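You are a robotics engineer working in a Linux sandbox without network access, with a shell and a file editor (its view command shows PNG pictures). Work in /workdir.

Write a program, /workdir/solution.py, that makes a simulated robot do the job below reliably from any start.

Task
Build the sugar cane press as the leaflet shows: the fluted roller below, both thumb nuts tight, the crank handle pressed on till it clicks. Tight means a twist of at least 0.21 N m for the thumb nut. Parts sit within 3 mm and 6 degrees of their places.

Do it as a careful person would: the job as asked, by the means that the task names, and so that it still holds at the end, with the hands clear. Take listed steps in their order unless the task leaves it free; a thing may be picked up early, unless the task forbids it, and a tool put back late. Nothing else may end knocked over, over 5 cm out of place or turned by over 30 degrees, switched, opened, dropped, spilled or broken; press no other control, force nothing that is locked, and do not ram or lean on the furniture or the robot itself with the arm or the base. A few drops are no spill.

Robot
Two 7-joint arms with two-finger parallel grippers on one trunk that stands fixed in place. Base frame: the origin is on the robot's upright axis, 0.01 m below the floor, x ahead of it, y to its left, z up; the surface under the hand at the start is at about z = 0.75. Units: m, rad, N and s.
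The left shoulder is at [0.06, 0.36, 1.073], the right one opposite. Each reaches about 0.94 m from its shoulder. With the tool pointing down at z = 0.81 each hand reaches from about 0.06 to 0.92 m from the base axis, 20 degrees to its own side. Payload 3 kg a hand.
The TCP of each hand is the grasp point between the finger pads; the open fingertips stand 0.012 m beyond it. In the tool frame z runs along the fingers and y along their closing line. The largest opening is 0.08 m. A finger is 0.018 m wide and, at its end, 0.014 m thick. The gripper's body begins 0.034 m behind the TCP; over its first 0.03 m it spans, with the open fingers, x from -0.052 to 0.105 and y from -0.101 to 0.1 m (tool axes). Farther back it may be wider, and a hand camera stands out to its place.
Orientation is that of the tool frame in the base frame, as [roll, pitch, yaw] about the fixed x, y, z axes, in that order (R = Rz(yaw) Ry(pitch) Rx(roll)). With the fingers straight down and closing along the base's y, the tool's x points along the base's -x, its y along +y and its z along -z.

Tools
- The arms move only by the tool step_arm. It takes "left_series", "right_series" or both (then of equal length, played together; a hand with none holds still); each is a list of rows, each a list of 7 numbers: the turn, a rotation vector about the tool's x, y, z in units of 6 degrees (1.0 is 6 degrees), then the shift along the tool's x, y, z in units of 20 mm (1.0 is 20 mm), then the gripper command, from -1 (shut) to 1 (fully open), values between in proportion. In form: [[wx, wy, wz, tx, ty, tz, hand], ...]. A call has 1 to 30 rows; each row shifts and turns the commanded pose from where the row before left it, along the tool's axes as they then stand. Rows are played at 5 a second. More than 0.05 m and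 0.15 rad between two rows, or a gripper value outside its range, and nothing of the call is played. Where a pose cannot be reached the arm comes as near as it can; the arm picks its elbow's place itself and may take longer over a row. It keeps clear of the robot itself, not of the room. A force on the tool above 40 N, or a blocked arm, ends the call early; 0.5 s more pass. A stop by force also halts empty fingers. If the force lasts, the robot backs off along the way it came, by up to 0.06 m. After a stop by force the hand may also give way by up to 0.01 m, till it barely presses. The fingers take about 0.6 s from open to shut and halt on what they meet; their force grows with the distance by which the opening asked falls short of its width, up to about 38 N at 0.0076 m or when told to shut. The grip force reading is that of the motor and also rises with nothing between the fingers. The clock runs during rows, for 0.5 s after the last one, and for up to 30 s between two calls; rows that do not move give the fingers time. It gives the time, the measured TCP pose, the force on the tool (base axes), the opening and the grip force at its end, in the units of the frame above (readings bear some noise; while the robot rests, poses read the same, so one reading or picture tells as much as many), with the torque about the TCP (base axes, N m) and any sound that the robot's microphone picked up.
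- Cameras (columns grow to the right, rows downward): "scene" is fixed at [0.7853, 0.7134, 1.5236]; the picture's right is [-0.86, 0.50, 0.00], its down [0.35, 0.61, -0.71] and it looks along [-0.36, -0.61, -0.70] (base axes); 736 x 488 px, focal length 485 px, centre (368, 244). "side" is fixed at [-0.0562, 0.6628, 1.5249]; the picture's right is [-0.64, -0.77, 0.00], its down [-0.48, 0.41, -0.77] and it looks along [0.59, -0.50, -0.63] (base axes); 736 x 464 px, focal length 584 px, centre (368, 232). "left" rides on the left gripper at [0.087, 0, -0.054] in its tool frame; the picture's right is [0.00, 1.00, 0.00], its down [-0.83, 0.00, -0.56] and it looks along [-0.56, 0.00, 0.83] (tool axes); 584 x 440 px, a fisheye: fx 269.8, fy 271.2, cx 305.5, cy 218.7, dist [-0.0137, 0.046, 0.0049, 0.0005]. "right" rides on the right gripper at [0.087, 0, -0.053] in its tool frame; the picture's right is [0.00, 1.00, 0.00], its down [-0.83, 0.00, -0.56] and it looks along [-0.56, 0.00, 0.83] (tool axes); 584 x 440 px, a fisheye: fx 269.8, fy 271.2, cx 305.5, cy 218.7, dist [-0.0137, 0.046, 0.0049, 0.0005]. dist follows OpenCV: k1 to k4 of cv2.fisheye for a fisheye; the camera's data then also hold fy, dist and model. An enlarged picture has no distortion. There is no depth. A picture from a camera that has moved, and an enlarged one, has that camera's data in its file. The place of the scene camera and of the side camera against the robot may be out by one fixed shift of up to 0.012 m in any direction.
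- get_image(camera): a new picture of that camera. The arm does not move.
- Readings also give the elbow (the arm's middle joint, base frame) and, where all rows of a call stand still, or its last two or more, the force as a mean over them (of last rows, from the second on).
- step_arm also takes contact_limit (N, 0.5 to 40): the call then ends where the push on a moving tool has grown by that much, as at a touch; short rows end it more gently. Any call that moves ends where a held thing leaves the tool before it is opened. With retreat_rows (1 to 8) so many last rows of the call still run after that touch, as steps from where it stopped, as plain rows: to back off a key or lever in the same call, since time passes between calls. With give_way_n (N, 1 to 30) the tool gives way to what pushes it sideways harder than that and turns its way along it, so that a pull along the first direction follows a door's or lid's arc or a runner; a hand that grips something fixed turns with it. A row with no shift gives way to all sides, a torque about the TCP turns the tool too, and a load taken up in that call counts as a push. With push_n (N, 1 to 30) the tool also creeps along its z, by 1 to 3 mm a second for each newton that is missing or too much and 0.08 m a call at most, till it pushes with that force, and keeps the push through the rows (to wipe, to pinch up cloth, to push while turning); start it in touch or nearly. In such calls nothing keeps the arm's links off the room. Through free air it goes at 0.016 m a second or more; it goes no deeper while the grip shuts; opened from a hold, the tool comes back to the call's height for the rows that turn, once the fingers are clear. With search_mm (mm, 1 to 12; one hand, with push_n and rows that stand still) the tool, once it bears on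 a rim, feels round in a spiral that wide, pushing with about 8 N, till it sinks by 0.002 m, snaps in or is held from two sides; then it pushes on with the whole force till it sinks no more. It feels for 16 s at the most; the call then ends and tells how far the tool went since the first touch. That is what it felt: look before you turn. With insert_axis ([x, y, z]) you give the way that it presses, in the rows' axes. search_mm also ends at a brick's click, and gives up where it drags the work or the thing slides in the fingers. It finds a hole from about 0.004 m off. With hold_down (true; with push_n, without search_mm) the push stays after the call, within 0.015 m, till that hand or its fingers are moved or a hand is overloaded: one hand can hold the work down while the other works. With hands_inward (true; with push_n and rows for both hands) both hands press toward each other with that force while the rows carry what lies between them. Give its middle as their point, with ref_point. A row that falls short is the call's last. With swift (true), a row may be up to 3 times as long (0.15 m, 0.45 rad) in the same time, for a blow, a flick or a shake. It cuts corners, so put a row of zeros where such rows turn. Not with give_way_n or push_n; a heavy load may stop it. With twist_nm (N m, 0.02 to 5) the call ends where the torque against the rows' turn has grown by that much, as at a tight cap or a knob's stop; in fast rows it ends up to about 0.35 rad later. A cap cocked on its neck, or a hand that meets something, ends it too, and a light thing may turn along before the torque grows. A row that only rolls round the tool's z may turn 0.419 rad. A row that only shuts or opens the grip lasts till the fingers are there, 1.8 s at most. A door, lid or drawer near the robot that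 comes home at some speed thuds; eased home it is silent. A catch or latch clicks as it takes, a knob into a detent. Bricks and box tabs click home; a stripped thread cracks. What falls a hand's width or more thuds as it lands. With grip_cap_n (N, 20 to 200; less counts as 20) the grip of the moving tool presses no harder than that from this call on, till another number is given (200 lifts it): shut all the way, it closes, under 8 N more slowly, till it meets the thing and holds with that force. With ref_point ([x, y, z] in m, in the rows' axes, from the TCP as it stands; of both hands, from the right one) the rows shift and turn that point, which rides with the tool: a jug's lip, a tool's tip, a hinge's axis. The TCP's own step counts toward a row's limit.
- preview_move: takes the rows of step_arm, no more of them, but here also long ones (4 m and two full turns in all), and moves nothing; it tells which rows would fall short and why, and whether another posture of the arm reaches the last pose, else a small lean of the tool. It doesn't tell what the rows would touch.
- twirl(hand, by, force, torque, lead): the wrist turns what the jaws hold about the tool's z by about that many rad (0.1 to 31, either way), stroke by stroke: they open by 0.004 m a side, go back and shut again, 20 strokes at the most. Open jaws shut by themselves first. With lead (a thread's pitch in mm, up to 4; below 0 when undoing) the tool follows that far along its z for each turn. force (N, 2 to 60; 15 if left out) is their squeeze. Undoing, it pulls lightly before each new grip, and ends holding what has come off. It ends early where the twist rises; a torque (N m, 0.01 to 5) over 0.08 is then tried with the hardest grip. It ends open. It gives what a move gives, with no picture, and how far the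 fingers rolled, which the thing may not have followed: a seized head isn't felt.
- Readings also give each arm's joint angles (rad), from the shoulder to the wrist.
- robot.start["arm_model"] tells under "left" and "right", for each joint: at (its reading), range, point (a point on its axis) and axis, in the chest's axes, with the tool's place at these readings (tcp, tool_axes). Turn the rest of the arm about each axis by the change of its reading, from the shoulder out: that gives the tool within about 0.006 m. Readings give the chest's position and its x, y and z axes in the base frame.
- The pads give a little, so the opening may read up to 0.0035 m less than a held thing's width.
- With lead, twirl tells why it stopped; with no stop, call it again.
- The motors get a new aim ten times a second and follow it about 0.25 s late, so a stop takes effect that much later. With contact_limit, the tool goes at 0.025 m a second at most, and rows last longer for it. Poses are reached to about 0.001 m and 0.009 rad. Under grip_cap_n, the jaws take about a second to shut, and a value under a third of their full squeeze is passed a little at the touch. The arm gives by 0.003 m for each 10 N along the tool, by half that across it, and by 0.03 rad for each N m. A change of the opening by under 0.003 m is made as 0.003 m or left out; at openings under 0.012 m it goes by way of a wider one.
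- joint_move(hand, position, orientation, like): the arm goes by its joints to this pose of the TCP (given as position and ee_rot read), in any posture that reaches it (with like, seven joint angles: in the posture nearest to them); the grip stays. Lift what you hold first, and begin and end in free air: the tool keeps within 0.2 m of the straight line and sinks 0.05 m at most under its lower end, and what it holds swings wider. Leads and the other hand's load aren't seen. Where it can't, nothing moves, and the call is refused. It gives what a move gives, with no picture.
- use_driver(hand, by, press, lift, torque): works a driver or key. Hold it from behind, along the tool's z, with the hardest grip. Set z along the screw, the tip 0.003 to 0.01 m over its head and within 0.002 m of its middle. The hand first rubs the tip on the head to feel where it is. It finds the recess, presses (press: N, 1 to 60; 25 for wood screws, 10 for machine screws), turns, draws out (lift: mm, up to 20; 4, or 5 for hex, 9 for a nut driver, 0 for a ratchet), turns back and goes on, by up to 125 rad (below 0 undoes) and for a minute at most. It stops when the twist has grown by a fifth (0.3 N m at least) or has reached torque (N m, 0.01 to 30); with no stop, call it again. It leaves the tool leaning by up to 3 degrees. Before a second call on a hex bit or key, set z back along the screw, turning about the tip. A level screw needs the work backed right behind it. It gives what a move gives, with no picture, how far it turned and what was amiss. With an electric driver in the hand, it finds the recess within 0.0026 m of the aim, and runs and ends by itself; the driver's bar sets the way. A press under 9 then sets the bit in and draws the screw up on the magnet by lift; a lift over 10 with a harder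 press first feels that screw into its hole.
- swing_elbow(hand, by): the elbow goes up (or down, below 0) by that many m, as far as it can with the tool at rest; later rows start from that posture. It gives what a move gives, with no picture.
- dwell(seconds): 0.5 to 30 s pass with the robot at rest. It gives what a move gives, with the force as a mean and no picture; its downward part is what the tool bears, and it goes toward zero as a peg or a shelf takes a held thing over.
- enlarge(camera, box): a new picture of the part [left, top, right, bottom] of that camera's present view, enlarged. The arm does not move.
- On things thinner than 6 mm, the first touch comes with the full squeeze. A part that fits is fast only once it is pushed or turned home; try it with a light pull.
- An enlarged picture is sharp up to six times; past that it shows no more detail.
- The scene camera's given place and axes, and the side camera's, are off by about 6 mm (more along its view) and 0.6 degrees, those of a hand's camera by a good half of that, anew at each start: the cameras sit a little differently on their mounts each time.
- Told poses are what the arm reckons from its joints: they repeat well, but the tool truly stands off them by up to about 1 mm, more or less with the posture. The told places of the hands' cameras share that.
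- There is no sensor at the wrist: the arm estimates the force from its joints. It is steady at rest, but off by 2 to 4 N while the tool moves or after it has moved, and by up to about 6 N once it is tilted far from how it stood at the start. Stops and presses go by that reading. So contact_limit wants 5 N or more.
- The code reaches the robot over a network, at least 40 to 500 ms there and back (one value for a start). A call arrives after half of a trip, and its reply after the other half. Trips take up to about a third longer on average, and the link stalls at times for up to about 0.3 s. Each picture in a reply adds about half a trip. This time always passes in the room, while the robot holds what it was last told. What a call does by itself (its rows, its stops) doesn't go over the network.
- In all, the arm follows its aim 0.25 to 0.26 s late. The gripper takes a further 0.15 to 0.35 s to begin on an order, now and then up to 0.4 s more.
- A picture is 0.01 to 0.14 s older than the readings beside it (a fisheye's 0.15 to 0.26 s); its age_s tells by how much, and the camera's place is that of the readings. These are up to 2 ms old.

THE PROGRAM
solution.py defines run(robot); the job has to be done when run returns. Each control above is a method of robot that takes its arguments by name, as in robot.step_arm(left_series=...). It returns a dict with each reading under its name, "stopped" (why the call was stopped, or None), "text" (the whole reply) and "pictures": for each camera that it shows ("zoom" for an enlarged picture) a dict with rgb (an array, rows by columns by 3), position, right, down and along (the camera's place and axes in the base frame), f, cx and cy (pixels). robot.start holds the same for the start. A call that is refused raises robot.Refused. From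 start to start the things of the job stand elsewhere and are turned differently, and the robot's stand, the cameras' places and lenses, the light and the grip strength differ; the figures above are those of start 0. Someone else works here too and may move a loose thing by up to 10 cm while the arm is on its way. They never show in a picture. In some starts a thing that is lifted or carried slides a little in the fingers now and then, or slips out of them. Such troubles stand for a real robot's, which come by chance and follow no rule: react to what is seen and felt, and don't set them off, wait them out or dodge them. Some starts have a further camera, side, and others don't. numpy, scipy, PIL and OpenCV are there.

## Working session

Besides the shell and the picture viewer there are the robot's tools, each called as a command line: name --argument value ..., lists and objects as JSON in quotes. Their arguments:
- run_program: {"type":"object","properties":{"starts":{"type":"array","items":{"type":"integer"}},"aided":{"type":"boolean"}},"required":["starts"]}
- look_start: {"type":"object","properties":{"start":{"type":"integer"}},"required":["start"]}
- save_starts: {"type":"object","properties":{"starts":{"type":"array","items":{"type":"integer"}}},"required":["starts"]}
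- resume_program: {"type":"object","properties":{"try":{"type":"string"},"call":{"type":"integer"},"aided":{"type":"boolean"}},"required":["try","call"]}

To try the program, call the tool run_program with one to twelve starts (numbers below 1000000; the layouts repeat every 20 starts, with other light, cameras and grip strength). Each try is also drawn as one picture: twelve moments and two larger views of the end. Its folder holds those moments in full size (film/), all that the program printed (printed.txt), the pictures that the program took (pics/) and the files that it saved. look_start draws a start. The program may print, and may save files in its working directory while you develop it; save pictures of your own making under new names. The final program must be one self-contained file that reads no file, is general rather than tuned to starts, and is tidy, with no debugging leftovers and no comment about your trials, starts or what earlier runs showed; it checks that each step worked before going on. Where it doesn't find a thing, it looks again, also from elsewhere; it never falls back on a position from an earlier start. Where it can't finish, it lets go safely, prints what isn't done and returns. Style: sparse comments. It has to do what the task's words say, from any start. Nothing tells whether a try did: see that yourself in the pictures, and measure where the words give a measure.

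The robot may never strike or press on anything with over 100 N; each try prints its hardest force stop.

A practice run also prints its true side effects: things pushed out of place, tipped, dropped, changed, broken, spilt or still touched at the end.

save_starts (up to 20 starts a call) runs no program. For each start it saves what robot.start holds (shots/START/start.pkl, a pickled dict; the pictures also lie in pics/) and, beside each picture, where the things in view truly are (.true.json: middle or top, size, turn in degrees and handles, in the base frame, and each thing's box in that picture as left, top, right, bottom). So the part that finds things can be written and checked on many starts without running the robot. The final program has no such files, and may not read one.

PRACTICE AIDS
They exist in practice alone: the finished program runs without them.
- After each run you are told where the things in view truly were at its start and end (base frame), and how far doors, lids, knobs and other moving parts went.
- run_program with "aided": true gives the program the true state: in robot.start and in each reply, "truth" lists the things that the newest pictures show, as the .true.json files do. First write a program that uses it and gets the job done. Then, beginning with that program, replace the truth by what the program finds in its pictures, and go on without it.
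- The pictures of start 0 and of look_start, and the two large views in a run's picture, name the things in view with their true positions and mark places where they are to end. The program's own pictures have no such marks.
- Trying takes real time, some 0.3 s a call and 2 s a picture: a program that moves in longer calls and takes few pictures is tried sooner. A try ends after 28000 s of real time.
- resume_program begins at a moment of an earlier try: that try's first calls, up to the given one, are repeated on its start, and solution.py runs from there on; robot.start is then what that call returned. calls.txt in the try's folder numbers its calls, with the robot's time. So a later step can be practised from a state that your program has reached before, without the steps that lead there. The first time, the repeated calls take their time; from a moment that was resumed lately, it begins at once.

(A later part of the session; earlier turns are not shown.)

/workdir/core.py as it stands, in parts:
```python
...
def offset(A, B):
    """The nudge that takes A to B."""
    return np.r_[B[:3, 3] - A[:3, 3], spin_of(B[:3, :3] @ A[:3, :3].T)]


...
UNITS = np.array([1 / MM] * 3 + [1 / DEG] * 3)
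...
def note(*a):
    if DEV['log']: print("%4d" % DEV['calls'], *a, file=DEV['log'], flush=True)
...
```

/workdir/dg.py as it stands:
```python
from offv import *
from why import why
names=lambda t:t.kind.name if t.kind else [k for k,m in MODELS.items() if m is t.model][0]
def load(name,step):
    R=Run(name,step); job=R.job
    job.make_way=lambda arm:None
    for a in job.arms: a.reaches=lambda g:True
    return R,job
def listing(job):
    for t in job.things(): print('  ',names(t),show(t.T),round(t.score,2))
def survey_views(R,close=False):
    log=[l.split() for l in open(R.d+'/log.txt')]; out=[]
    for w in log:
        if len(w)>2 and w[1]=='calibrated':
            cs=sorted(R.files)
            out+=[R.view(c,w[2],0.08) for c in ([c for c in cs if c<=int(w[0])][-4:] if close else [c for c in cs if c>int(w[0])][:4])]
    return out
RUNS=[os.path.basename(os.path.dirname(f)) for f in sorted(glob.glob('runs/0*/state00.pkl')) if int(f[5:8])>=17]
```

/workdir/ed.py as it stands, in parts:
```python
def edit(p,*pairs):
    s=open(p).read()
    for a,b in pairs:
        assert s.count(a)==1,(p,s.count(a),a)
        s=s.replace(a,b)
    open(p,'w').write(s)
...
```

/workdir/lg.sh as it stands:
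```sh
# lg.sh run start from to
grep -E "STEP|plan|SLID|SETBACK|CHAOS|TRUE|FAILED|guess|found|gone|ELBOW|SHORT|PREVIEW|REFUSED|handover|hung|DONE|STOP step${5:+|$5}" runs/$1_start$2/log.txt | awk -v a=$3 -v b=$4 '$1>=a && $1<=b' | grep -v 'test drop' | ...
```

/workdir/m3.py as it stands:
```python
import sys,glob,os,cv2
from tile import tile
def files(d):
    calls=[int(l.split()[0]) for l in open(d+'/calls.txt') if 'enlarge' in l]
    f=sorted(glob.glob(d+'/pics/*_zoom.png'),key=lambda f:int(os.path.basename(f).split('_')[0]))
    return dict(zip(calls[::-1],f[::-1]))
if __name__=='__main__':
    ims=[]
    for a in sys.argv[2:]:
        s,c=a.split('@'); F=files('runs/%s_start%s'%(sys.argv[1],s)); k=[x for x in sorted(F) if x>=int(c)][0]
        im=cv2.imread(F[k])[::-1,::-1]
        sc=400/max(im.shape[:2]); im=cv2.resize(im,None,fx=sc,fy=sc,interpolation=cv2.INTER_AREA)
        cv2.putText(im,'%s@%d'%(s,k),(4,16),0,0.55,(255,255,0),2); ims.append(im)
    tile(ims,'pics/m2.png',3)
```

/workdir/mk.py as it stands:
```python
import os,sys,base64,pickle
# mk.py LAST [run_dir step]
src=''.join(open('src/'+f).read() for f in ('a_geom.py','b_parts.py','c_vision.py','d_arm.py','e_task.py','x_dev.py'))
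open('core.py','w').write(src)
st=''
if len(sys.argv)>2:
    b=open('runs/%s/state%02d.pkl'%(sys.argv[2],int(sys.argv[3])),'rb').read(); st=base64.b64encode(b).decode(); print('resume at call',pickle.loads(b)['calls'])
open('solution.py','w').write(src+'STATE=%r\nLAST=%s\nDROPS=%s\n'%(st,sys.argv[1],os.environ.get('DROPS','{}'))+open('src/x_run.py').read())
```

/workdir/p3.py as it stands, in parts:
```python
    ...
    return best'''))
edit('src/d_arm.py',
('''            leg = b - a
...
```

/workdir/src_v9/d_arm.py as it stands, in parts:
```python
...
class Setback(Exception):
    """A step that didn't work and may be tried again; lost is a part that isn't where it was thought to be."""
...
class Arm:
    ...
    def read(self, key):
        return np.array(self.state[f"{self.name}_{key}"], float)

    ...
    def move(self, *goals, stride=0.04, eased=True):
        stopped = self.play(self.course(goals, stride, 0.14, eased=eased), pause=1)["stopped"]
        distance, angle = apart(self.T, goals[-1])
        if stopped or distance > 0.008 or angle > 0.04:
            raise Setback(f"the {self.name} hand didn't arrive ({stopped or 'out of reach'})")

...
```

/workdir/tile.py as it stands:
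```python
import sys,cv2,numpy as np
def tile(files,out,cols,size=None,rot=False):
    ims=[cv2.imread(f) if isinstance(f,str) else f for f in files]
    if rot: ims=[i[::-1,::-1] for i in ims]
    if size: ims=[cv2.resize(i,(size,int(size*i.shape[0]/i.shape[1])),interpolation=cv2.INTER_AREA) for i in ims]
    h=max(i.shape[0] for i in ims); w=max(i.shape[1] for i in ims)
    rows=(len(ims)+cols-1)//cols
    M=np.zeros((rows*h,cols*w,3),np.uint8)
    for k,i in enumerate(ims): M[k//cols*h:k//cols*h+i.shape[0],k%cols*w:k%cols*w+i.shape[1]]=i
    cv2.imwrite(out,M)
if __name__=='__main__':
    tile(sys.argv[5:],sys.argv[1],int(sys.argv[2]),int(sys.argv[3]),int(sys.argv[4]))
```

```bash
cd /workdir && cut -c1-260 runs/047_start236/log.txt | head -70
```

```text
1097 STEP 11 crank handle 2630.9 1
1097   plan right stop cost 3.50 width 0.05 [ 794. -284.  751.   12.   16.    0.  146.] [577.  96. 753.  -9.  15.   0. 212.]
1098 PREVIEW right hand would fall short: row 7 (row 7: the arm is stretched; short by 0.022 m and 0.0 rad; another posture of the arm reaches the last pose)
1099   plan right stop cost 3.55 width 0.05 [ 794. -284.  751.   12.   16.    0.  146.] [489. 156. 753.  -9. -16.  -0. -28.]
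1100 PREVIEW right hand would fall short: row 7 (row 7: the arm is stretched; short by 0.022 m and 0.0 rad; another posture of the arm reaches the last pose)
1101   plan right stop cost 3.59 width 0.05 [ 794. -284.  751.   12.   16.    0.  146.] [ 617. -417.  753.   18.    1.    0.   92.]
1105   sighted 0.02 [-4.04  4.69 -0.54 -0.    0.    5.7 ]
1105 SETBACK the crank handle isn't where it was seen
1115   guess crank handle 0.83 [ -23.5 -137.7   11.1    0.5    2.7  -21.8]
1124   found crank handle [ -23.4 -137.8   11.6    0.6    1.6  -21.7] 0.81
1124   plan right stop cost 2.37 width 0.05 [ 737. -361.  751.    1.    1.    0.  -20.] [625.  20. 753.   0.  -0.   0.  32.]
1127   sighted 0.77 [ 0.57  0.08 -0.05 -0.   -0.   -0.09]
1129   sighted 0.81 [-0.11 -0.23  0.26  0.   -0.    0.18]
1133   gripped [ 0.12  0.06  0.15 -0.07  0.11 -0.19] width 50.2 43.5
1134   carry 41 [59, 66, 60, 31, 31, 31, 31, 31, 31, 31, 69, 94, 141, 145]
1137   in hand 0.77 0.77 0.77 [-0.02 -0.1  -0.75 -0.07 -0.12 -0.52] 
1139   put down [0.14 0.15 0.05 0.08 0.69 0.28]
1141   plan right  cost 0.30 width 0.024 [627.  16. 751.   0.   0.   0. 122.] [ 779. -307.  819.    0.    0.    0.   92.]
1144   sighted 0.77 [-0.92  0.56 -0.43  0.01  0.06 -0.88]
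1146   sighted 0.82 [ 0.16 -0.34 -0.25 -0.01  0.05  0.05]
1148 SETBACK the right hand didn't arrive (out of reach)
1151   plan right  cost 0.40 width 0.024 [626.  15. 750.   0.   0.   0. -59.] [ 779. -307.  819.   -0.   -0.   -0.  -88.]
1154   sighted 0.75 [ 0.56  0.18 -0.16  0.04  0.07  0.01]
1156   sighted 0.71 [ 0.34 -0.12 -0.13  0.    0.   -0.12]
1158 SETBACK the right hand didn't arrive (out of reach)
1161   plan right  cost 0.42 width 0.024 [627.  15. 750.   0.   0.   0. 121.] [ 779. -307.  819.    0.    0.    0.   92.]
1164   sighted 0.78 [-0.26 -0.19 -0.03  0.    0.   -0.23]
1166   sighted 0.81 [-0.13  0.04  0.36 -0.    0.    0.02]
1168 SETBACK the right hand didn't arrive (out of reach)
1171   plan right  cost 0.38 width 0.024 [626.  15. 751.   0.   0.   0. -59.] [ 779. -307.  819.   -0.   -0.   -0.  -88.]
1174   sighted 0.74 [0.38 0.53 0.1  0.02 0.05 0.22]
1176   sighted 0.72 [ 0.11 -0.19 -0.41  0.01  0.05 -0.18]
1178 SETBACK the right hand didn't arrive (out of reach)
1181   plan right  cost 0.41 width 0.024 [627.  15. 750.   0.   0.   0. 121.] [ 779. -307.  819.    0.    0.    0.   92.]
1184   sighted 0.76 [-0.44 -0.26 -0.42  0.    0.   -0.06]
1186   sighted 0.81 [-0.16 -0.03  0.35 -0.   -0.    0.07]
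1188 SETBACK the right hand didn't arrive (out of reach)
1191   plan right  cost 0.41 width 0.024 [626.  15. 750.   0.   0.   0. -59.] [ 779. -307.  819.   -0.   -0.   -0.  -88.]
1194   sighted 0.74 [ 0.3   0.45 -0.28  0.02  0.05  0.15]
1196   sighted 0.7 [ 0.1  -0.34 -0.04  0.    0.   -0.13]
1200   gripped [ 1.22 -0.58 -0.17 -0.32  0.02  0.16] width 22.7 42.7
1201   carry 34 [28, 36, 145, 166, 166, 166, 166, 166, 166, 151, 151, 81]
1205   in hand 0.8 0.77 0.77 [-0.74  0.3  -0.43  0.01  0.68  0.19] 
1205   frame 0.95 [ 1.16  0.1  -0.18  0.03 -0.01  0.02]
1209   in hand 0.79 0.79 0.79 [ 0.1   0.31 -0.64 -0.03  0.16 -0.13] 
1209   frame 0.91 [ 1.55 -0.27 -0.45  0.01  0.01  0.  ]
1213   settled [  0.3 -19.7   0.    0.1   0.   -0.1] [-1.9 -1.3 -1.1]
1214   lowered [-0.5  0.4  0.2  0.1  0.  -0. ] [-0.1 -6.7  1.2] wanted 0
1215   pushed 12 [-0.4  1.1  0.4 -0.  -0.1  0.2] [ -0.5  -11.5    0.22]
1216 SOUND heard snap
1216   pushed 19 [ 0.5  1.8  0.4 -0.   0.  -0. ] [ -0.52 -18.03   1.5 ]
1217   drawn back [ 0.4  1.7  0.4  0.1  0.  -0.2] [  0.1  -10.2    1.72]
1218   drawn back [ 0.4  1.7  0.4  0.1  0.  -0.2] [-0.59 -4.63  1.64]
1219   drawn back [ 0.3  1.5  0.4  0.1  0.  -0.2] [-1.05 -0.26  1.73]
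1220   drawn back [ 0.2  0.1  0.3  0.1  0.  -0.2] [-2.11  0.93  1.13]
1224 ELBOW right [0.295, -0.5421, 1.2099]
1227   hang 0.0596 [0.74 0.59 0.2 ] [ 0.22 -0.76 -0.02 -0.15 -0.13 -0.22]
1228   hang 0.0416 [0.56 0.44 0.22] [ 0.22 -0.76  0.08 -0.15 -0.13 -0.22]
1229   hang 0.0246 [0.61 0.38 0.16] [ 0.32 -0.76 -0.02 -0.15 -0.13 -0.22]
1230   hang 0.0396 [0.47 0.4  0.26] [ 0.32 -0.76 -0.02 -0.15 -0.13 -0.22]
1232   hung 0.88 [-0.73 -0.35 -0.5   0.03 -0.06 -0.01]
1234 DONE 2959.2 286
```

```bash
cd /workdir && wc -l runs/047_start236/calls.txt; sed -n '1138,1162p' runs/047_start236/calls.txt; ls runs/047_start236/film; ls runs/047_start236/*.pkl
```

```text
1234 runs/047_start236/calls.txt
1138 2750.8 s step_arm
1139 2753.3 s step_arm
1140 2755.4 s step_arm
1141 2757.1 s step_arm
1142 2760.2 s preview_move
1143 2764.7 s step_arm
1144 2764.9 s enlarge
1145 2767.6 s step_arm
1146 2767.8 s enlarge
1147 2769.9 s step_arm
1148 2771.4 s step_arm
1149 2773.7 s step_arm
1150 2775.6 s step_arm
1151 2778.4 s joint_move
1152 2781.4 s preview_move
1153 2787.8 s step_arm
1154 2788.0 s enlarge
1155 2790.7 s step_arm
1156 2790.8 s enlarge
1157 2792.8 s step_arm
1158 2794.3 s step_arm
1159 2796.6 s step_arm
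1160 2798.5 s step_arm
1161 2802.6 s joint_move
1162 2805.8 s preview_move
00_0s.png
01_56s.png
02_121s.png
03_252s.png
04_428s.png
05_679s.png
06_952s.png
07_1202s.png
08_1483s.png
09_2040s.png
10_2526s.png
11_2959s.png
runs/047_start236/state11.pkl
runs/047_start236/state12.pkl
```

View /workdir/runs/047_start236/film.png

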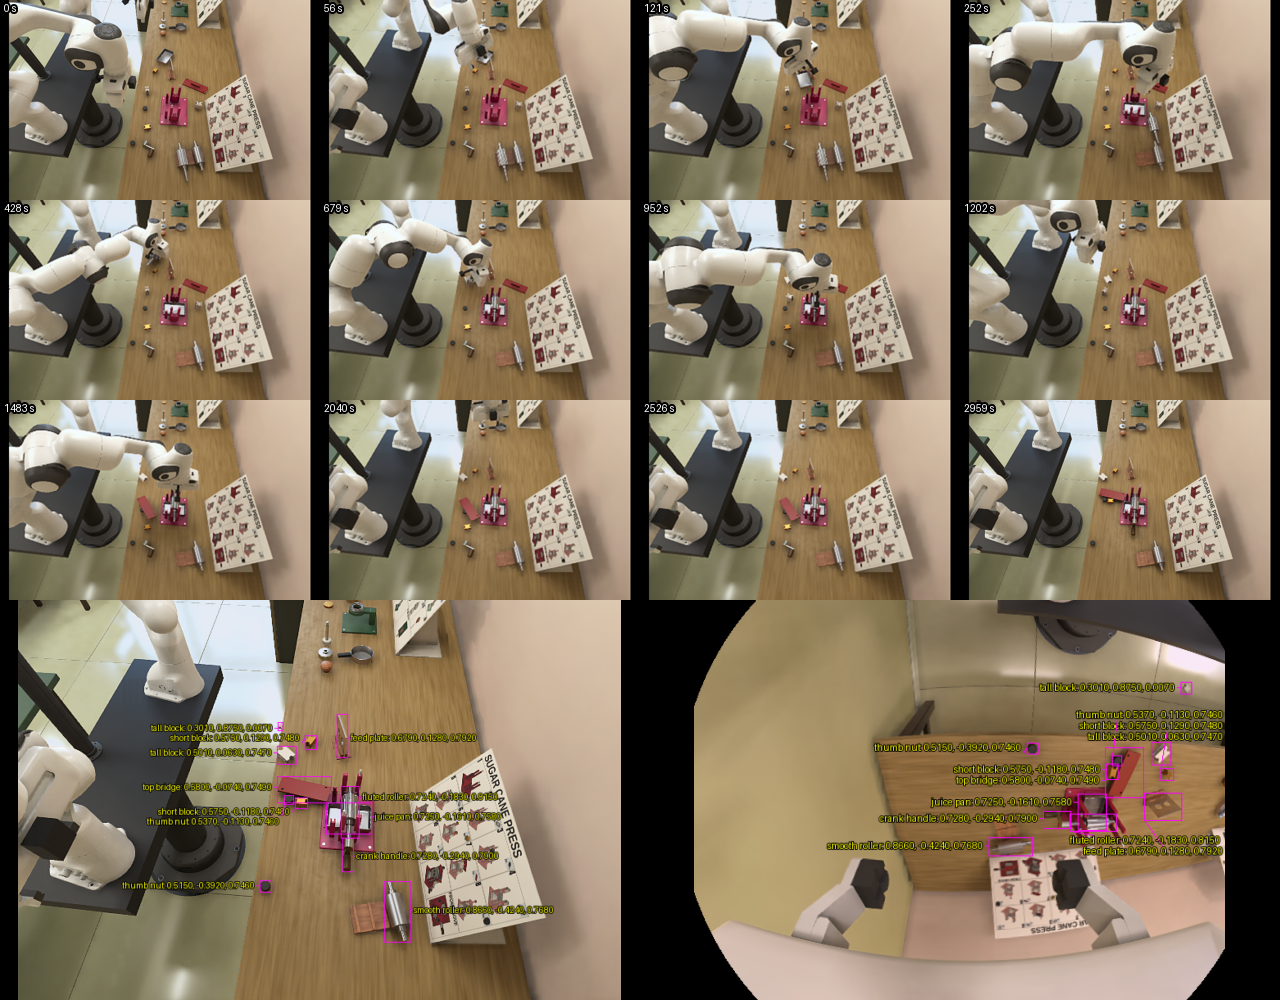

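```bash
cd /workdir && awk '{printf "%s:%s ", $1,substr($4,1,2)}' runs/044_start315/calls.txt | fold -w 200; echo; grep -h -B6 "out of reach" runs/03[156]_*/log.txt | cut -c1-220 | head -40
```

```text
1:st 2:jo 3:pr 4:st 5:en 6:pr 7:st 8:en 9:pr 10:st 11:en 12:pr 13:st 14:en 15:pr 16:st 17:en 18:pr 19:st 20:en 21:pr 22:st 23:en 24:pr 25:st 26:en 27:pr 28:st 29:en 30:jo 31:pr 32:st 33:en 34:pr 35:st
 36:en 37:pr 38:st 39:en 40:pr 41:st 42:en 43:pr 44:st 45:en 46:pr 47:st 48:en 49:pr 50:st 51:en 52:pr 53:st 54:en 55:pr 56:st 57:en 58:st 59:en 60:st 61:st 62:st 63:st 64:pr 65:st 66:st 67:en 68:en 6
9:st 70:st 71:en 72:en 73:st 74:st 75:st 76:st 77:st 78:en 79:pr 80:st 81:en 82:st 83:en 84:st 85:st 86:st 87:st 88:pr 89:st 90:en 91:en 92:st 93:st 94:en 95:en 96:st 97:st 98:st 99:st 100:st 101:st 1
02:en 103:pr 104:st 105:en 106:st 107:en 108:st 109:st 110:st 111:st 112:pr 113:st 114:st 115:en 116:en 117:st 118:en 119:en 120:st 121:st 122:st 123:st 124:st 125:en 126:st 127:jo 128:pr 129:st 130:e
n 131:st 132:en 133:st 134:st 135:st 136:st 137:pr 138:st 139:st 140:en 141:en 142:st 143:st 144:en 145:en 146:st 147:st 148:st 149:st 150:st 151:st 152:st 153:en 154:pr 155:st 156:en 157:st 158:en 15
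9:st 160:st 161:st 162:st 163:pr 164:st 165:en 166:en 167:st 168:st 169:en 170:en 171:st 172:st 173:st 174:st 175:en 176:st 177:jo 178:pr 179:st 180:st 181:en 182:st 183:en 184:st 185:st 186:st 187:st
 188:pr 189:st 190:st 191:en 192:en 193:st 194:st 195:en 196:en 197:st 198:st 199:st 200:st 201:st 202:en 203:pr 204:st 205:en 206:st 207:en 208:st 209:st 210:st 211:st 212:pr 213:st 214:st 215:en 216
:en 217:st 218:st 219:en 220:en 221:st 222:st 223:st 224:st 225:en 226:st 227:jo 228:pr 229:st 230:en 231:st 232:en 233:st 234:st 235:st 236:st 237:pr 238:st 239:st 240:en 241:en 242:st 243:en 244:en 
245:st 246:st 247:st 248:st 249:st 250:st 251:st 252:st 253:en 254:pr 255:st 256:en 257:st 258:en 259:st 260:st 261:st 262:st 263:pr 264:st 265:st 266:en 267:en 268:st 269:st 270:en 271:en 272:st 273:
st 274:st 275:st 276:en 277:pr 278:st 279:st 280:en 281:st 282:st 283:st 284:st 285:st 286:st 287:tw 288:st 289:tw 290:st 291:tw 292:st 293:tw 294:st 295:st 296:en 297:pr 298:st 299:en 300:st 301:en 3
02:st 303:st 304:st 305:st 306:pr 307:st 308:st 309:en 310:en 311:st 312:en 313:en 314:st 315:st 316:st 317:st 318:st 319:st 320:st 321:st 322:st 323:en 324:pr 325:st 326:st 327:en 328:st 329:st 330:s
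t 331:st 332:tw 333:st 334:tw 335:st 336:tw 337:st 338:tw 339:st 340:st 341:en 342:pr 343:st 344:en 345:st 346:en 347:st 348:st 349:st 350:st 351:pr 352:st 353:st 354:en 355:en 356:st 357:st 358:en 35
9:en 360:st 361:st 362:st 363:st 364:st 365:st 366:st 367:st 368:st 369:st 370:en 371:st 372:jo 373:pr 374:pr 375:pr 376:st 377:st 378:st 379:st 380:st 381:jo 382:pr 383:pr 384:pr 385:st 386:st 387:en
 388:st 389:en 390:st 391:st 392:st 393:st 394:pr 395:st 396:st 397:en 398:st 399:st 400:st 401:st 402:st 403:jo 404:pr 405:st 406:en 407:st 408:en 409:st 410:st 411:st 412:st 413:pr 414:st 415:st 416
:en 417:en 418:st 419:st 420:en 421:en 422:st 423:st 424:st 425:st 426:st 427:st 428:st 429:st 430:st 431:st 432:pr 433:st 434:st 435:st 436:st 437:st 438:st 439:st 440:en 441:st 442:jo 
  54   found short block [-71.3 186.6  -0.2  -0.   -0.  157.5] 0.75
  54   found crank handle [-186.6 -176.2   11.5    0.     0.     4. ] 0.75
  54   found smooth roller [  29.4 -215.6   30.9    0.     0.     5.7] 0.75
  54   found short block [-156.8  -78.7   -0.4   -0.    -0.   144.2] 0.7
  54 STEP 0 juice pan 75.8 105
  54   plan left  cost 0.75 width 0.003 [756. 153. 758.   5.   4.   0. -51.] [ 525. -175.  766.    7.   -0.    0.  -93.]
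  56 SETBACK the left hand didn't arrive (out of reach)
--
 379   lowered [ 0.1  0.6 22.7  0.2 -0.1 -0. ] [-0.3 -0.7 -0.9] wanted 23
 383   seated 0.96 [ 0.3  1.   0.   0.  -0.  -0. ] high 0.97 [ 0.1  0.1  0.8 -0.3  0.1 -0. ]
 383 STEP 11 crank handle 1024.7 1015
 383   plan left  cost 1.16 width 0.024 [ 316. -387.  750.   -7.   -0.   -0.  -89.] [ 503. -319.  818.   -7.    0.    0.  -93.]
 386 PREVIEW left hand would fall short: row 9, 10 (row 9: the arm is stretched; short by 0.024 m and 0.0 rad; another posture of the arm reaches the last pose)
 387   plan left  cost 2.28 width 0.024 [ 316. -387.  750.    0.    0.    0. -269.] [ 499. -319.  835.   -1.  -20.   -0. -273.]
 390 SETBACK the left hand didn't arrive (out of reach)
--
 357   frame 0.83 [ 0.18 -0.44  0.96 -0.02 -0.05  0.02]
 358   settled [-0.1  0.1 48.5 -0.   0.  -0.1] [ 0.6  0.1 -2.8]
 359   lowered [-0.  -0.3 24.4 -0.   0.  -0.1] [ 0.6 -0.7 -2.2] wanted 24
 363   seated 0.92 [-0.  -0.5  0.   0.  -0.   0. ] high 0.93 [ 0.   0.   1.3  0.1 -0.   0. ]
 363 STEP 11 crank handle 964.7 989
 363   plan left stop cost 2.88 width 0.024 [ 296. -458.  762.  -22.    3.    0.  -97.] [ 477.   89.  762.  -19.   12.    0. -122.]
 365 SHORT left hand out of reach, approached as far as the arm can: row 12 (row 12: the arm would meet the other arm; short by 0.012 m and 0.017 rad)
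 365 SETBACK the left hand didn't arrive (out of reach)
 366 SHORT left hand out of reach, approached as far as the arm can: row 1 (row 1: the arm would meet the other arm; short by 0.007 m and 0.0 rad)
 367 SHORT left hand out of reach, approached as far as the arm can: row 1 (row 1: the arm would meet the other arm; short by 0.011 m and 0.0 rad)
--
  71   frame 0.9 [ 0.14 -0.17 -0.02  0.02  0.01  0.  ]
  72   settled [ 0.   0.5 13.4  0.1 -0.2  0.1] [ 0.8  0.8 -0.4]
  73   lowered [ 0.2 -0.4 -1.   0.  -0.1  0. ] [0.3 0.1 0.7] wanted 0
  77   seated 0.91 [ 0.3  0.8  0.  -0.1  0.   0.1] high 0.87 [ 0.2  0.7  0.3 -0.1  0.2  0. ]
  77 STEP 1 fluted roller 152.1 180
  77   plan right  cost 0.29 width 0.0474 [ 591. -406.  780.   -0.   -0.   -0.  117.] [ 590. -119.  828.    0.    0.    0.   92.]
  78 SHORT left hand out of reach, approached as far as the arm can: row 5 (row 5: the arm is stretched; short by 0.009 m and 0.0 rad)
--
 332   frame 0.92 [-0.03  0.05  0.65 -0.04 -0.01 -0.01]
 336   settled [ 0.2  0.3 28.9  0.2 -0.  -0.1] [-0.5  0.1 -0.8]
 337   lowered [ 0.4  0.5  8.8  0.3 -0.  -0.1] [-1.6  0.5 -2.9] wanted 9
 341   seated 0.88 [ 0.4 -0.  -0.   0.   0.  -1.6] high 0.79 [ 0.1 -0.  -0.4 -0.   0.  -0.5]
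 341 STEP 7 top bridge 686.8 732
```

```bash
cd /workdir && grep -l "390 SETBACK the left" runs/03[156]_*/log.txt; cat > /tmp/e.py <<'EOF'
from ed import *
edit('src/d_arm.py',
("""            raise Setback(f"the {self.name} hand didn't arrive""","""            note("  missed", offset(goals[-1], self.T) * UNITS, self.force, self.read("joint angles"), self.state.get("text", "")[:400].replace("\\n", " | "))  #dev
            raise Setback(f"the {self.name} hand didn't arrive"""))
EOF
PYTHONPATH=. python3 /tmp/e.py; python3 mk.py 12 035_start195 11
```

```text
runs/035_start195/log.txt
resume at call 383
```

resume_program --try "035_start195" --call 383

```text
start 195: the program ran to its end; ended at 1186 s after 73 calls; force stops 0; side effects: none; picture: runs/048_start195/film.png
truly, at the start (base frame, m): juice pan middle [0.706, 0.112, 0.749], turned -51.0 degrees; fluted roller middle [0.395, -0.41, 0.767], turned 176.0 degrees; smooth roller middle [0.478, -0.389, 0.767], turned 179.0 degrees; tall block middle [0.521, 0.003, 0.762], turned 85.0 degrees; short block middle [0.3, -0.242, 0.747], turned 51.0 degrees; tall block middle [0.349, -0.037, 0.762], turned 74.0 degrees; short block middle [0.4, 0.018, 0.747], turned 64.0 degrees; top bridge middle [0.435, 0.082, 0.748], turned -1.0 degrees; feed plate middle [0.42, 0.225, 0.791], turned -119.0 degrees; thumb nut middle [0.453, -0.038, 0.745], turned 169.0 degrees; thumb nut middle [0.6, -0.299, 0.745], turned 153.0 degrees; crank handle middle [0.29, -0.372, 0.747], turned 0.0 degrees; plate rest middle [0.42, 0.225, 0.747], turned -119.0 degrees; cane press leaflet middle [0.768, -0.215, 0.868], turned -94.0 degrees; roller rest middle [0.436, -0.391, 0.742], turned -88.0 degrees
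truly, at the end (base frame, m): juice pan middle [0.461, -0.172, 0.757], turned 86.0 degrees; fluted roller middle [0.46, -0.191, 0.815], turned 177.0 degrees; smooth roller middle [0.461, -0.172, 0.868], turned -3.0 degrees; tall block middle [0.457, -0.237, 0.842], turned 87.0 degrees; short block middle [0.464, -0.107, 0.88], turned -94.0 degrees; tall block middle [0.465, -0.107, 0.842], turned -93.0 degrees; short block middle [0.457, -0.238, 0.88], turned 87.0 degrees; top bridge middle [0.462, -0.172, 0.906], turned -93.0 degrees; feed plate middle [0.415, -0.169, 0.842], turned 87.0 degrees; thumb nut middle [0.437, -0.236, 0.911], turned 172.0 degrees; thumb nut middle [0.485, -0.108, 0.911], turned -104.0 degrees; crank handle middle [0.452, -0.302, 0.79], turned 177.0 degrees
Trying again: the left hand didn't arrive (out of reach).
```

```bash
cd /workdir && cut -c1-620 runs/048_start195/log.txt | head -30
```

```text
 384 STEP 11 crank handle 1026.1 1
 384   plan left  cost 1.16 width 0.024 [ 316. -387.  750.   -7.   -0.   -0.  -89.] [ 503. -319.  818.   -7.    0.    0.  -93.]
 387 PREVIEW left hand would fall short: row 9, 10 (row 9: the arm is stretched; short by 0.022 m and 0.0 rad; another posture of the arm reaches the last pose)
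 388   plan left  cost 2.28 width 0.024 [ 316. -387.  750.    0.    0.    0. -269.] [ 499. -319.  835.   -1.  -20.   -0. -273.]
 391 SHORT left hand out of reach, approached as far as the arm can: row 6 (row 6: the arm would meet the other arm; short by 0.031 m and 0.14 rad)
 391   missed [ 1.55 38.01 18.63  0.16 -0.04 10.56] [-0.8  0.   0.4] [ 0.56  1.36  1.29  1.25 -1.28  1.38 -2.77] time_s: 1044.9 | left_position: [0.2772, -0.349, 0.8588] | left_ee_rot: [3.142, 0.003, -1.374] | left_wrist_force: [-0.8, 0.0, 0.4] | left_moment: [-0.04, -0.14, 0.12] | left_width: 0.0798 | left_finger_force: 0.2 | left_joint angles: [0.56, 1.36, 1.288, 1.25, -1.276, 1.379, -2.765] | left_elbow: [0.2839, 0.126, 1.1172] | left hand out of reach, approached as far as the arm can: row 6 (row 6: the arm would meet the
 391 SETBACK the left hand didn't arrive (out of reach)
 392 SHORT left hand out of reach, approached as far as the arm can: row 2 (row 2: the arm would meet the other arm; short by 0.017 m and 0.0 rad)
 392   missed [   0.2    -0.2  -107.32   -0.07    0.03   -0.4 ] [-0.2 -0.9 -1.1] [ 0.53  1.51  1.53  1.24 -1.5   1.55 -2.75] time_s: 1046.4 | left_position: [0.2774, -0.3492, 0.8784] | left_ee_rot: [-3.142, 0.002, -1.381] | left_wrist_force: [-0.2, -0.9, -1.1] | left_moment: [0.01, -0.18, 0.05] | left_width: 0.0798 | left_finger_force: 0.0 | left_joint angles: [0.531, 1.515, 1.531, 1.243, -1.504, 1.553, -2.752] | left_elbow: [0.2909, 0.1288, 1.0881] | left hand out of reach, approached as far as the arm can: row 2 (row 2: the arm would m
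 393 SHORT left hand out of reach, approached as far as the arm can: row 1 (row 1: the arm would meet the other arm; short by 0.011 m and 0.0 rad)
 393   missed [  -0.8    -0.7  -208.02    0.      0.      0.  ] [ 0.3 -0.7 -0.3] [ 0.53  1.51  1.53  1.24 -1.5   1.55 -2.75] time_s: 1048.0 | left_position: [0.2766, -0.3499, 0.8777] | left_ee_rot: [-3.142, 0.002, -1.381] | left_wrist_force: [0.3, -0.7, -0.3] | left_moment: [0.02, -0.08, 0.0] | left_width: 0.0798 | left_finger_force: 0.1 | left_joint angles: [0.532, 1.515, 1.529, 1.243, -1.503, 1.552, -2.751] | left_elbow: [0.29, 0.129, 1.0869] | left hand out of reach, approached as far as the arm can: row 1 (row 1: the arm would meet t
 395   plan left  cost 1.16 width 0.024 [ 316. -387.  750.   -7.   -0.   -0.  -89.] [ 503. -319.  818.   -7.    0.    0.  -93.]
 396 PREVIEW left hand would fall short: row 9, 10 (row 9: the arm is stretched; short by 0.024 m and 0.0 rad; another posture of the arm reaches the last pose)
 397   plan left stop cost 2.26 width 0.05 [ 316. -382.  752.    0.    0.    0.    1.] [669. 132. 753.  -0.  -0.  -0.  -3.]
 401   sighted 0.76 [ 0.14  0.28  0.42  0.1   0.07 -0.48]
 403   sighted 0.76 [-0.25 -0.5  -0.17  0.01  0.02  0.21]
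 407   gripped [ 0.79  0.43 -0.74  0.08 -0.13 -0.11] width 50.2 37.3
 408   carry 51 [30, 30, 30, 30, 30, 30, 30, 30, 30, 30, 30, 30, 30, 30, 30, 30, 30]
 411   in hand 0.73 0.73 0.73 [ 0.07 -0.23 -0.39  0.07 -0.11  0.14] 
 413   put down [-0.15  0.51 -0.51 -0.25 -0.08  0.04]
 415   plan right  cost 0.44 width 0.024 [669. 127. 751.   0.  -0.   0.  87.] [ 501. -319.  801.    1.   20.    0.   87.]
 420   sighted 0.74 [ 0.35  0.11 -0.76  0.05  0.03 -0.02]
 422   sighted 0.81 [-0.29  0.13 -0.1   0.01  0.06  0.24]
 426   gripped [ 0.37 -0.51  0.54 -0.16  0.24  0.25] width 22.4 37.2
 427   carry 38 [29, 29, 149, 137, 130, 124, 118, 112, 117, 112, 96, 94, 96]
 431   in hand 0.79 0.78 0.78 [ 0.51  1.08 -0.01 -0.    0.32 -0.69] 
 431   frame 0.86 [-0.78  0.11  0.03 -0.    0.    0.08]
 435   in hand 0.81 0.81 0.81 [-0.02 -0.33  0.   -0.03  0.11  0.12] 
 435   frame 0.87 [-0.32 -0.15  0.11 -0.   -0.01  0.07]
 438   settled [ -0.3 -20.2  -0.    0.1  -0.3   0.2] [-0.6 -1.3 -1.7]
```

```bash
cd /workdir && python3 mk.py 5 040_start245 1091
```

```text
resume at call 991
```

resume_program --try "040_start245" --call 991

```text
start 245: the program ran to its end; ended at 4447 s after 668 calls; force stops 0; side effects: cp drive on the floor; cp pan was dropped, not set down; cp drive was dropped, not set down; cp idler was dropped, not set down; picture: runs/049_start245/film.png
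truly, at the start (base frame, m): juice pan middle [0.477, 0.406, 0.759], turned -147.0 degrees; fluted roller middle [0.452, -0.3, 0.776], turned 175.0 degrees; smooth roller middle [0.535, -0.281, 0.776], turned 178.0 degrees; tall block middle [0.377, 0.202, 0.771], turned -32.0 degrees; short block middle [0.617, 0.033, 0.756], turned 8.0 degrees; tall block middle [0.477, 0.099, 0.771], turned 156.0 degrees; short block middle [0.555, 0.206, 0.756], turned 135.0 degrees; top bridge middle [0.366, -0.064, 0.758], turned 89.0 degrees; feed plate middle [0.672, 0.336, 0.801], turned -53.0 degrees; thumb nut middle [0.35, -0.264, 0.755], turned 22.0 degrees; thumb nut middle [0.599, -0.37, 0.755], turned 119.0 degrees; crank handle middle [0.319, -0.394, 0.757], turned 1.0 degrees; cane press leaflet middle [0.753, -0.175, 0.877], turned -93.0 degrees; roller rest middle [0.493, -0.282, 0.751], turned -89.0 degrees; plate rest middle [0.672, 0.336, 0.757], turned -53.0 degrees
truly, at the end (base frame, m): juice pan middle [0.635, 0.08, 0.763], turned -21.0 degrees; fluted roller middle [0.317, -0.604, 0.029], turned 86.0 degrees; smooth roller middle [0.622, -0.01, 0.772], turned 70.0 degrees; tall block middle [0.503, 0.015, 0.851], turned 87.0 degrees; short block middle [0.621, 0.043, 0.756], turned 10.0 degrees; tall block middle [0.484, -0.224, 0.76], turned 91.0 degrees; short block middle [0.555, 0.206, 0.756], turned 135.0 degrees; top bridge middle [0.368, -0.061, 0.758], turned 89.0 degrees; feed plate middle [0.672, 0.336, 0.801], turned -53.0 degrees; thumb nut middle [0.35, -0.264, 0.755], turned 22.0 degrees; thumb nut middle [0.599, -0.37, 0.755], turned 119.0 degrees; crank handle middle [0.319, -0.394, 0.757], turned 1.0 degrees; plate rest middle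 [0.672, 0.336, 0.757], turned -53.0 degrees
Trying again: the smooth roller isn't where it was seen.
Trying again: no smooth roller is in sight.
Trying again: no smooth roller is in sight.
Trying again: no smooth roller is in sight.
Trying again: no smooth roller is in sight.
Trying again: no smooth roller is in sight.
Trying again: no smooth roller is in sight.
EXC no smooth roller is in sight
```

```bash
cd /workdir && cut -c1-200 runs/049_start245/log.txt | head -24; bash lg.sh 040 245 960 1010; ls runs/049_start245/*.jpg | head; cat m2.py
```

```text
 992 STEP 4 smooth roller 2840.8 1
 992   plan right stop cost 3.50 width 0.048 [624. -28. 770.  -5. -14.  -0. 121.] [391. 206. 770. -12.   1.   0.  87.]
 997   sighted 0.13 [ 0.34  4.69  0.07  0.    0.   -1.98]
 997 SETBACK the smooth roller isn't where it was seen
1007   guess smooth roller 0.42 [121.7 100.8  40.4  19.2 -18.2  70.1]
1016   guess smooth roller 0.32 [113.7 103.3  43.1  11.3 -23.8  69.3]
1028   guess smooth roller 0.16 [ -52.7 -207.    65.6   38.7    3.6    3.1]
1041   guess smooth roller 0.41 [137.6 175.5  29.7  11.2 -24.8  73.7]
1054   guess smooth roller 0.25 [  35.3 -242.6   24.2  -10.1    8.7   93.8]
1067   guess smooth roller 0.4 [136.7 176.9  27.5   9.  -30.9  74.2]
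1080   guess smooth roller 0.13 [-243.6  -35.3   21.4    1.5  -17.1   -0.6]
1094   guess smooth roller 0.35 [139.2 174.7  24.7  30.7 -40.5  68. ]
1108   guess smooth roller 0.3 [ -32.4 -232.    29.    14.4    2.6   -1.6]
1121   guess smooth roller 0.43 [137.7 175.3  28.3  16.6 -31.9  72.9]
1134   guess smooth roller 0.28 [  35.1 -243.    24.    -0.1    0.1   94.3]
1147   guess smooth roller 0.28 [ 77.4 177.6  24.   -4.5   1.3 163.1]
1160   guess smooth roller 0.5 [122.4 103.4  30.4 -31.1  38.8  65.4]
1183   guess smooth roller 0.36 [139.7 174.5  23.7   1.8  -2.   72.4]
1183 SETBACK no smooth roller is in sight
1197   guess smooth roller 0.16 [ -53.  -208.9   73.1   38.4    0.9    3.1]
1210   guess smooth roller 0.44 [137.8 174.9  28.1  -9.8   1.9  73. ]
1223   guess smooth roller 0 False
1236   guess smooth roller 0 False
1249   guess smooth roller 0.38 [121.7 102.7  34.    0.4  -7.1  70.8]
 962 CHAOS 24 27 [ 10.8 -6.1 209.7 -0.2 0.3 0.4]
 967 TRUE smooth roller (143, 5, 24) [ 1. 48.] 35 tilt 90
 973 guess smooth roller 0.35 [-114. -45.1 51.3 0.5 -0.5 1.7]
 982 guess smooth roller 0.83 [142. 4.5 24.1 -6.8 22. 34.8]
 991 found smooth roller [142.1 4.1 24.1 -10.8 35.2 34. ] 0.87
 991 SETBACK the smooth roller can't be taken as it seems to lie
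1000 guess smooth roller 0.39 [117.6 93.5 32.9 17.3 -19.9 72.3]
1009 guess smooth roller 0.75 [141.9 4.7 24.1 -6.6 21.1 34.8]
runs/049_start245/s0997_pick.jpg
from dg import *
ims=[]
for a in sys.argv[2:]:
    s,c=a.split('@'); R=Run(sys.argv[1]+'_start'+s); k=[x for x in sorted(R.files) if x>=int(c)][0]
    f=glob.glob(R.d+'/s%04d_*.jpg'%k)
    im=cv2.imread(f[0]) if f else cv2.imread(R.files[k])[::-1,::-1]
    sc=400/max(im.shape[:2]); im=cv2.resize(im,None,fx=sc,fy=sc,interpolation=cv2.INTER_AREA)
    cv2.putText(im,'%s@%d'%(s,k),(4,16),0,0.55,(255,255,0),2); ims.append(im)
tile(ims,'pics/m2.png',4)
```

```bash
cd /workdir && cat dg.py; python3 m3.py 049 245@997 245@1001 245@1004 245@1007 245@1010 245@1013
```

```text
from offv import *
from why import why
names=lambda t:t.kind.name if t.kind else [k for k,m in MODELS.items() if m is t.model][0]
def load(name,step):
    R=Run(name,step); job=R.job
    job.make_way=lambda arm:None
    for a in job.arms: a.reaches=lambda g:True
    return R,job
def listing(job):
    for t in job.things(): print('  ',names(t),show(t.T),round(t.score,2))
def survey_views(R,close=False):
    log=[l.split() for l in open(R.d+'/log.txt')]; out=[]
    for w in log:
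        if len(w)>2 and w[1]=='calibrated':
            cs=sorted(R.files)
            out+=[R.view(c,w[2],0.08) for c in ([c for c in cs if c<=int(w[0])][-4:] if close else [c for c in cs if c>int(w[0])][:4])]
    return out
RUNS=[os.path.basename(os.path.dirname(f)) for f in sorted(glob.glob('runs/0*/state00.pkl')) if int(f[5:8])>=17]
```

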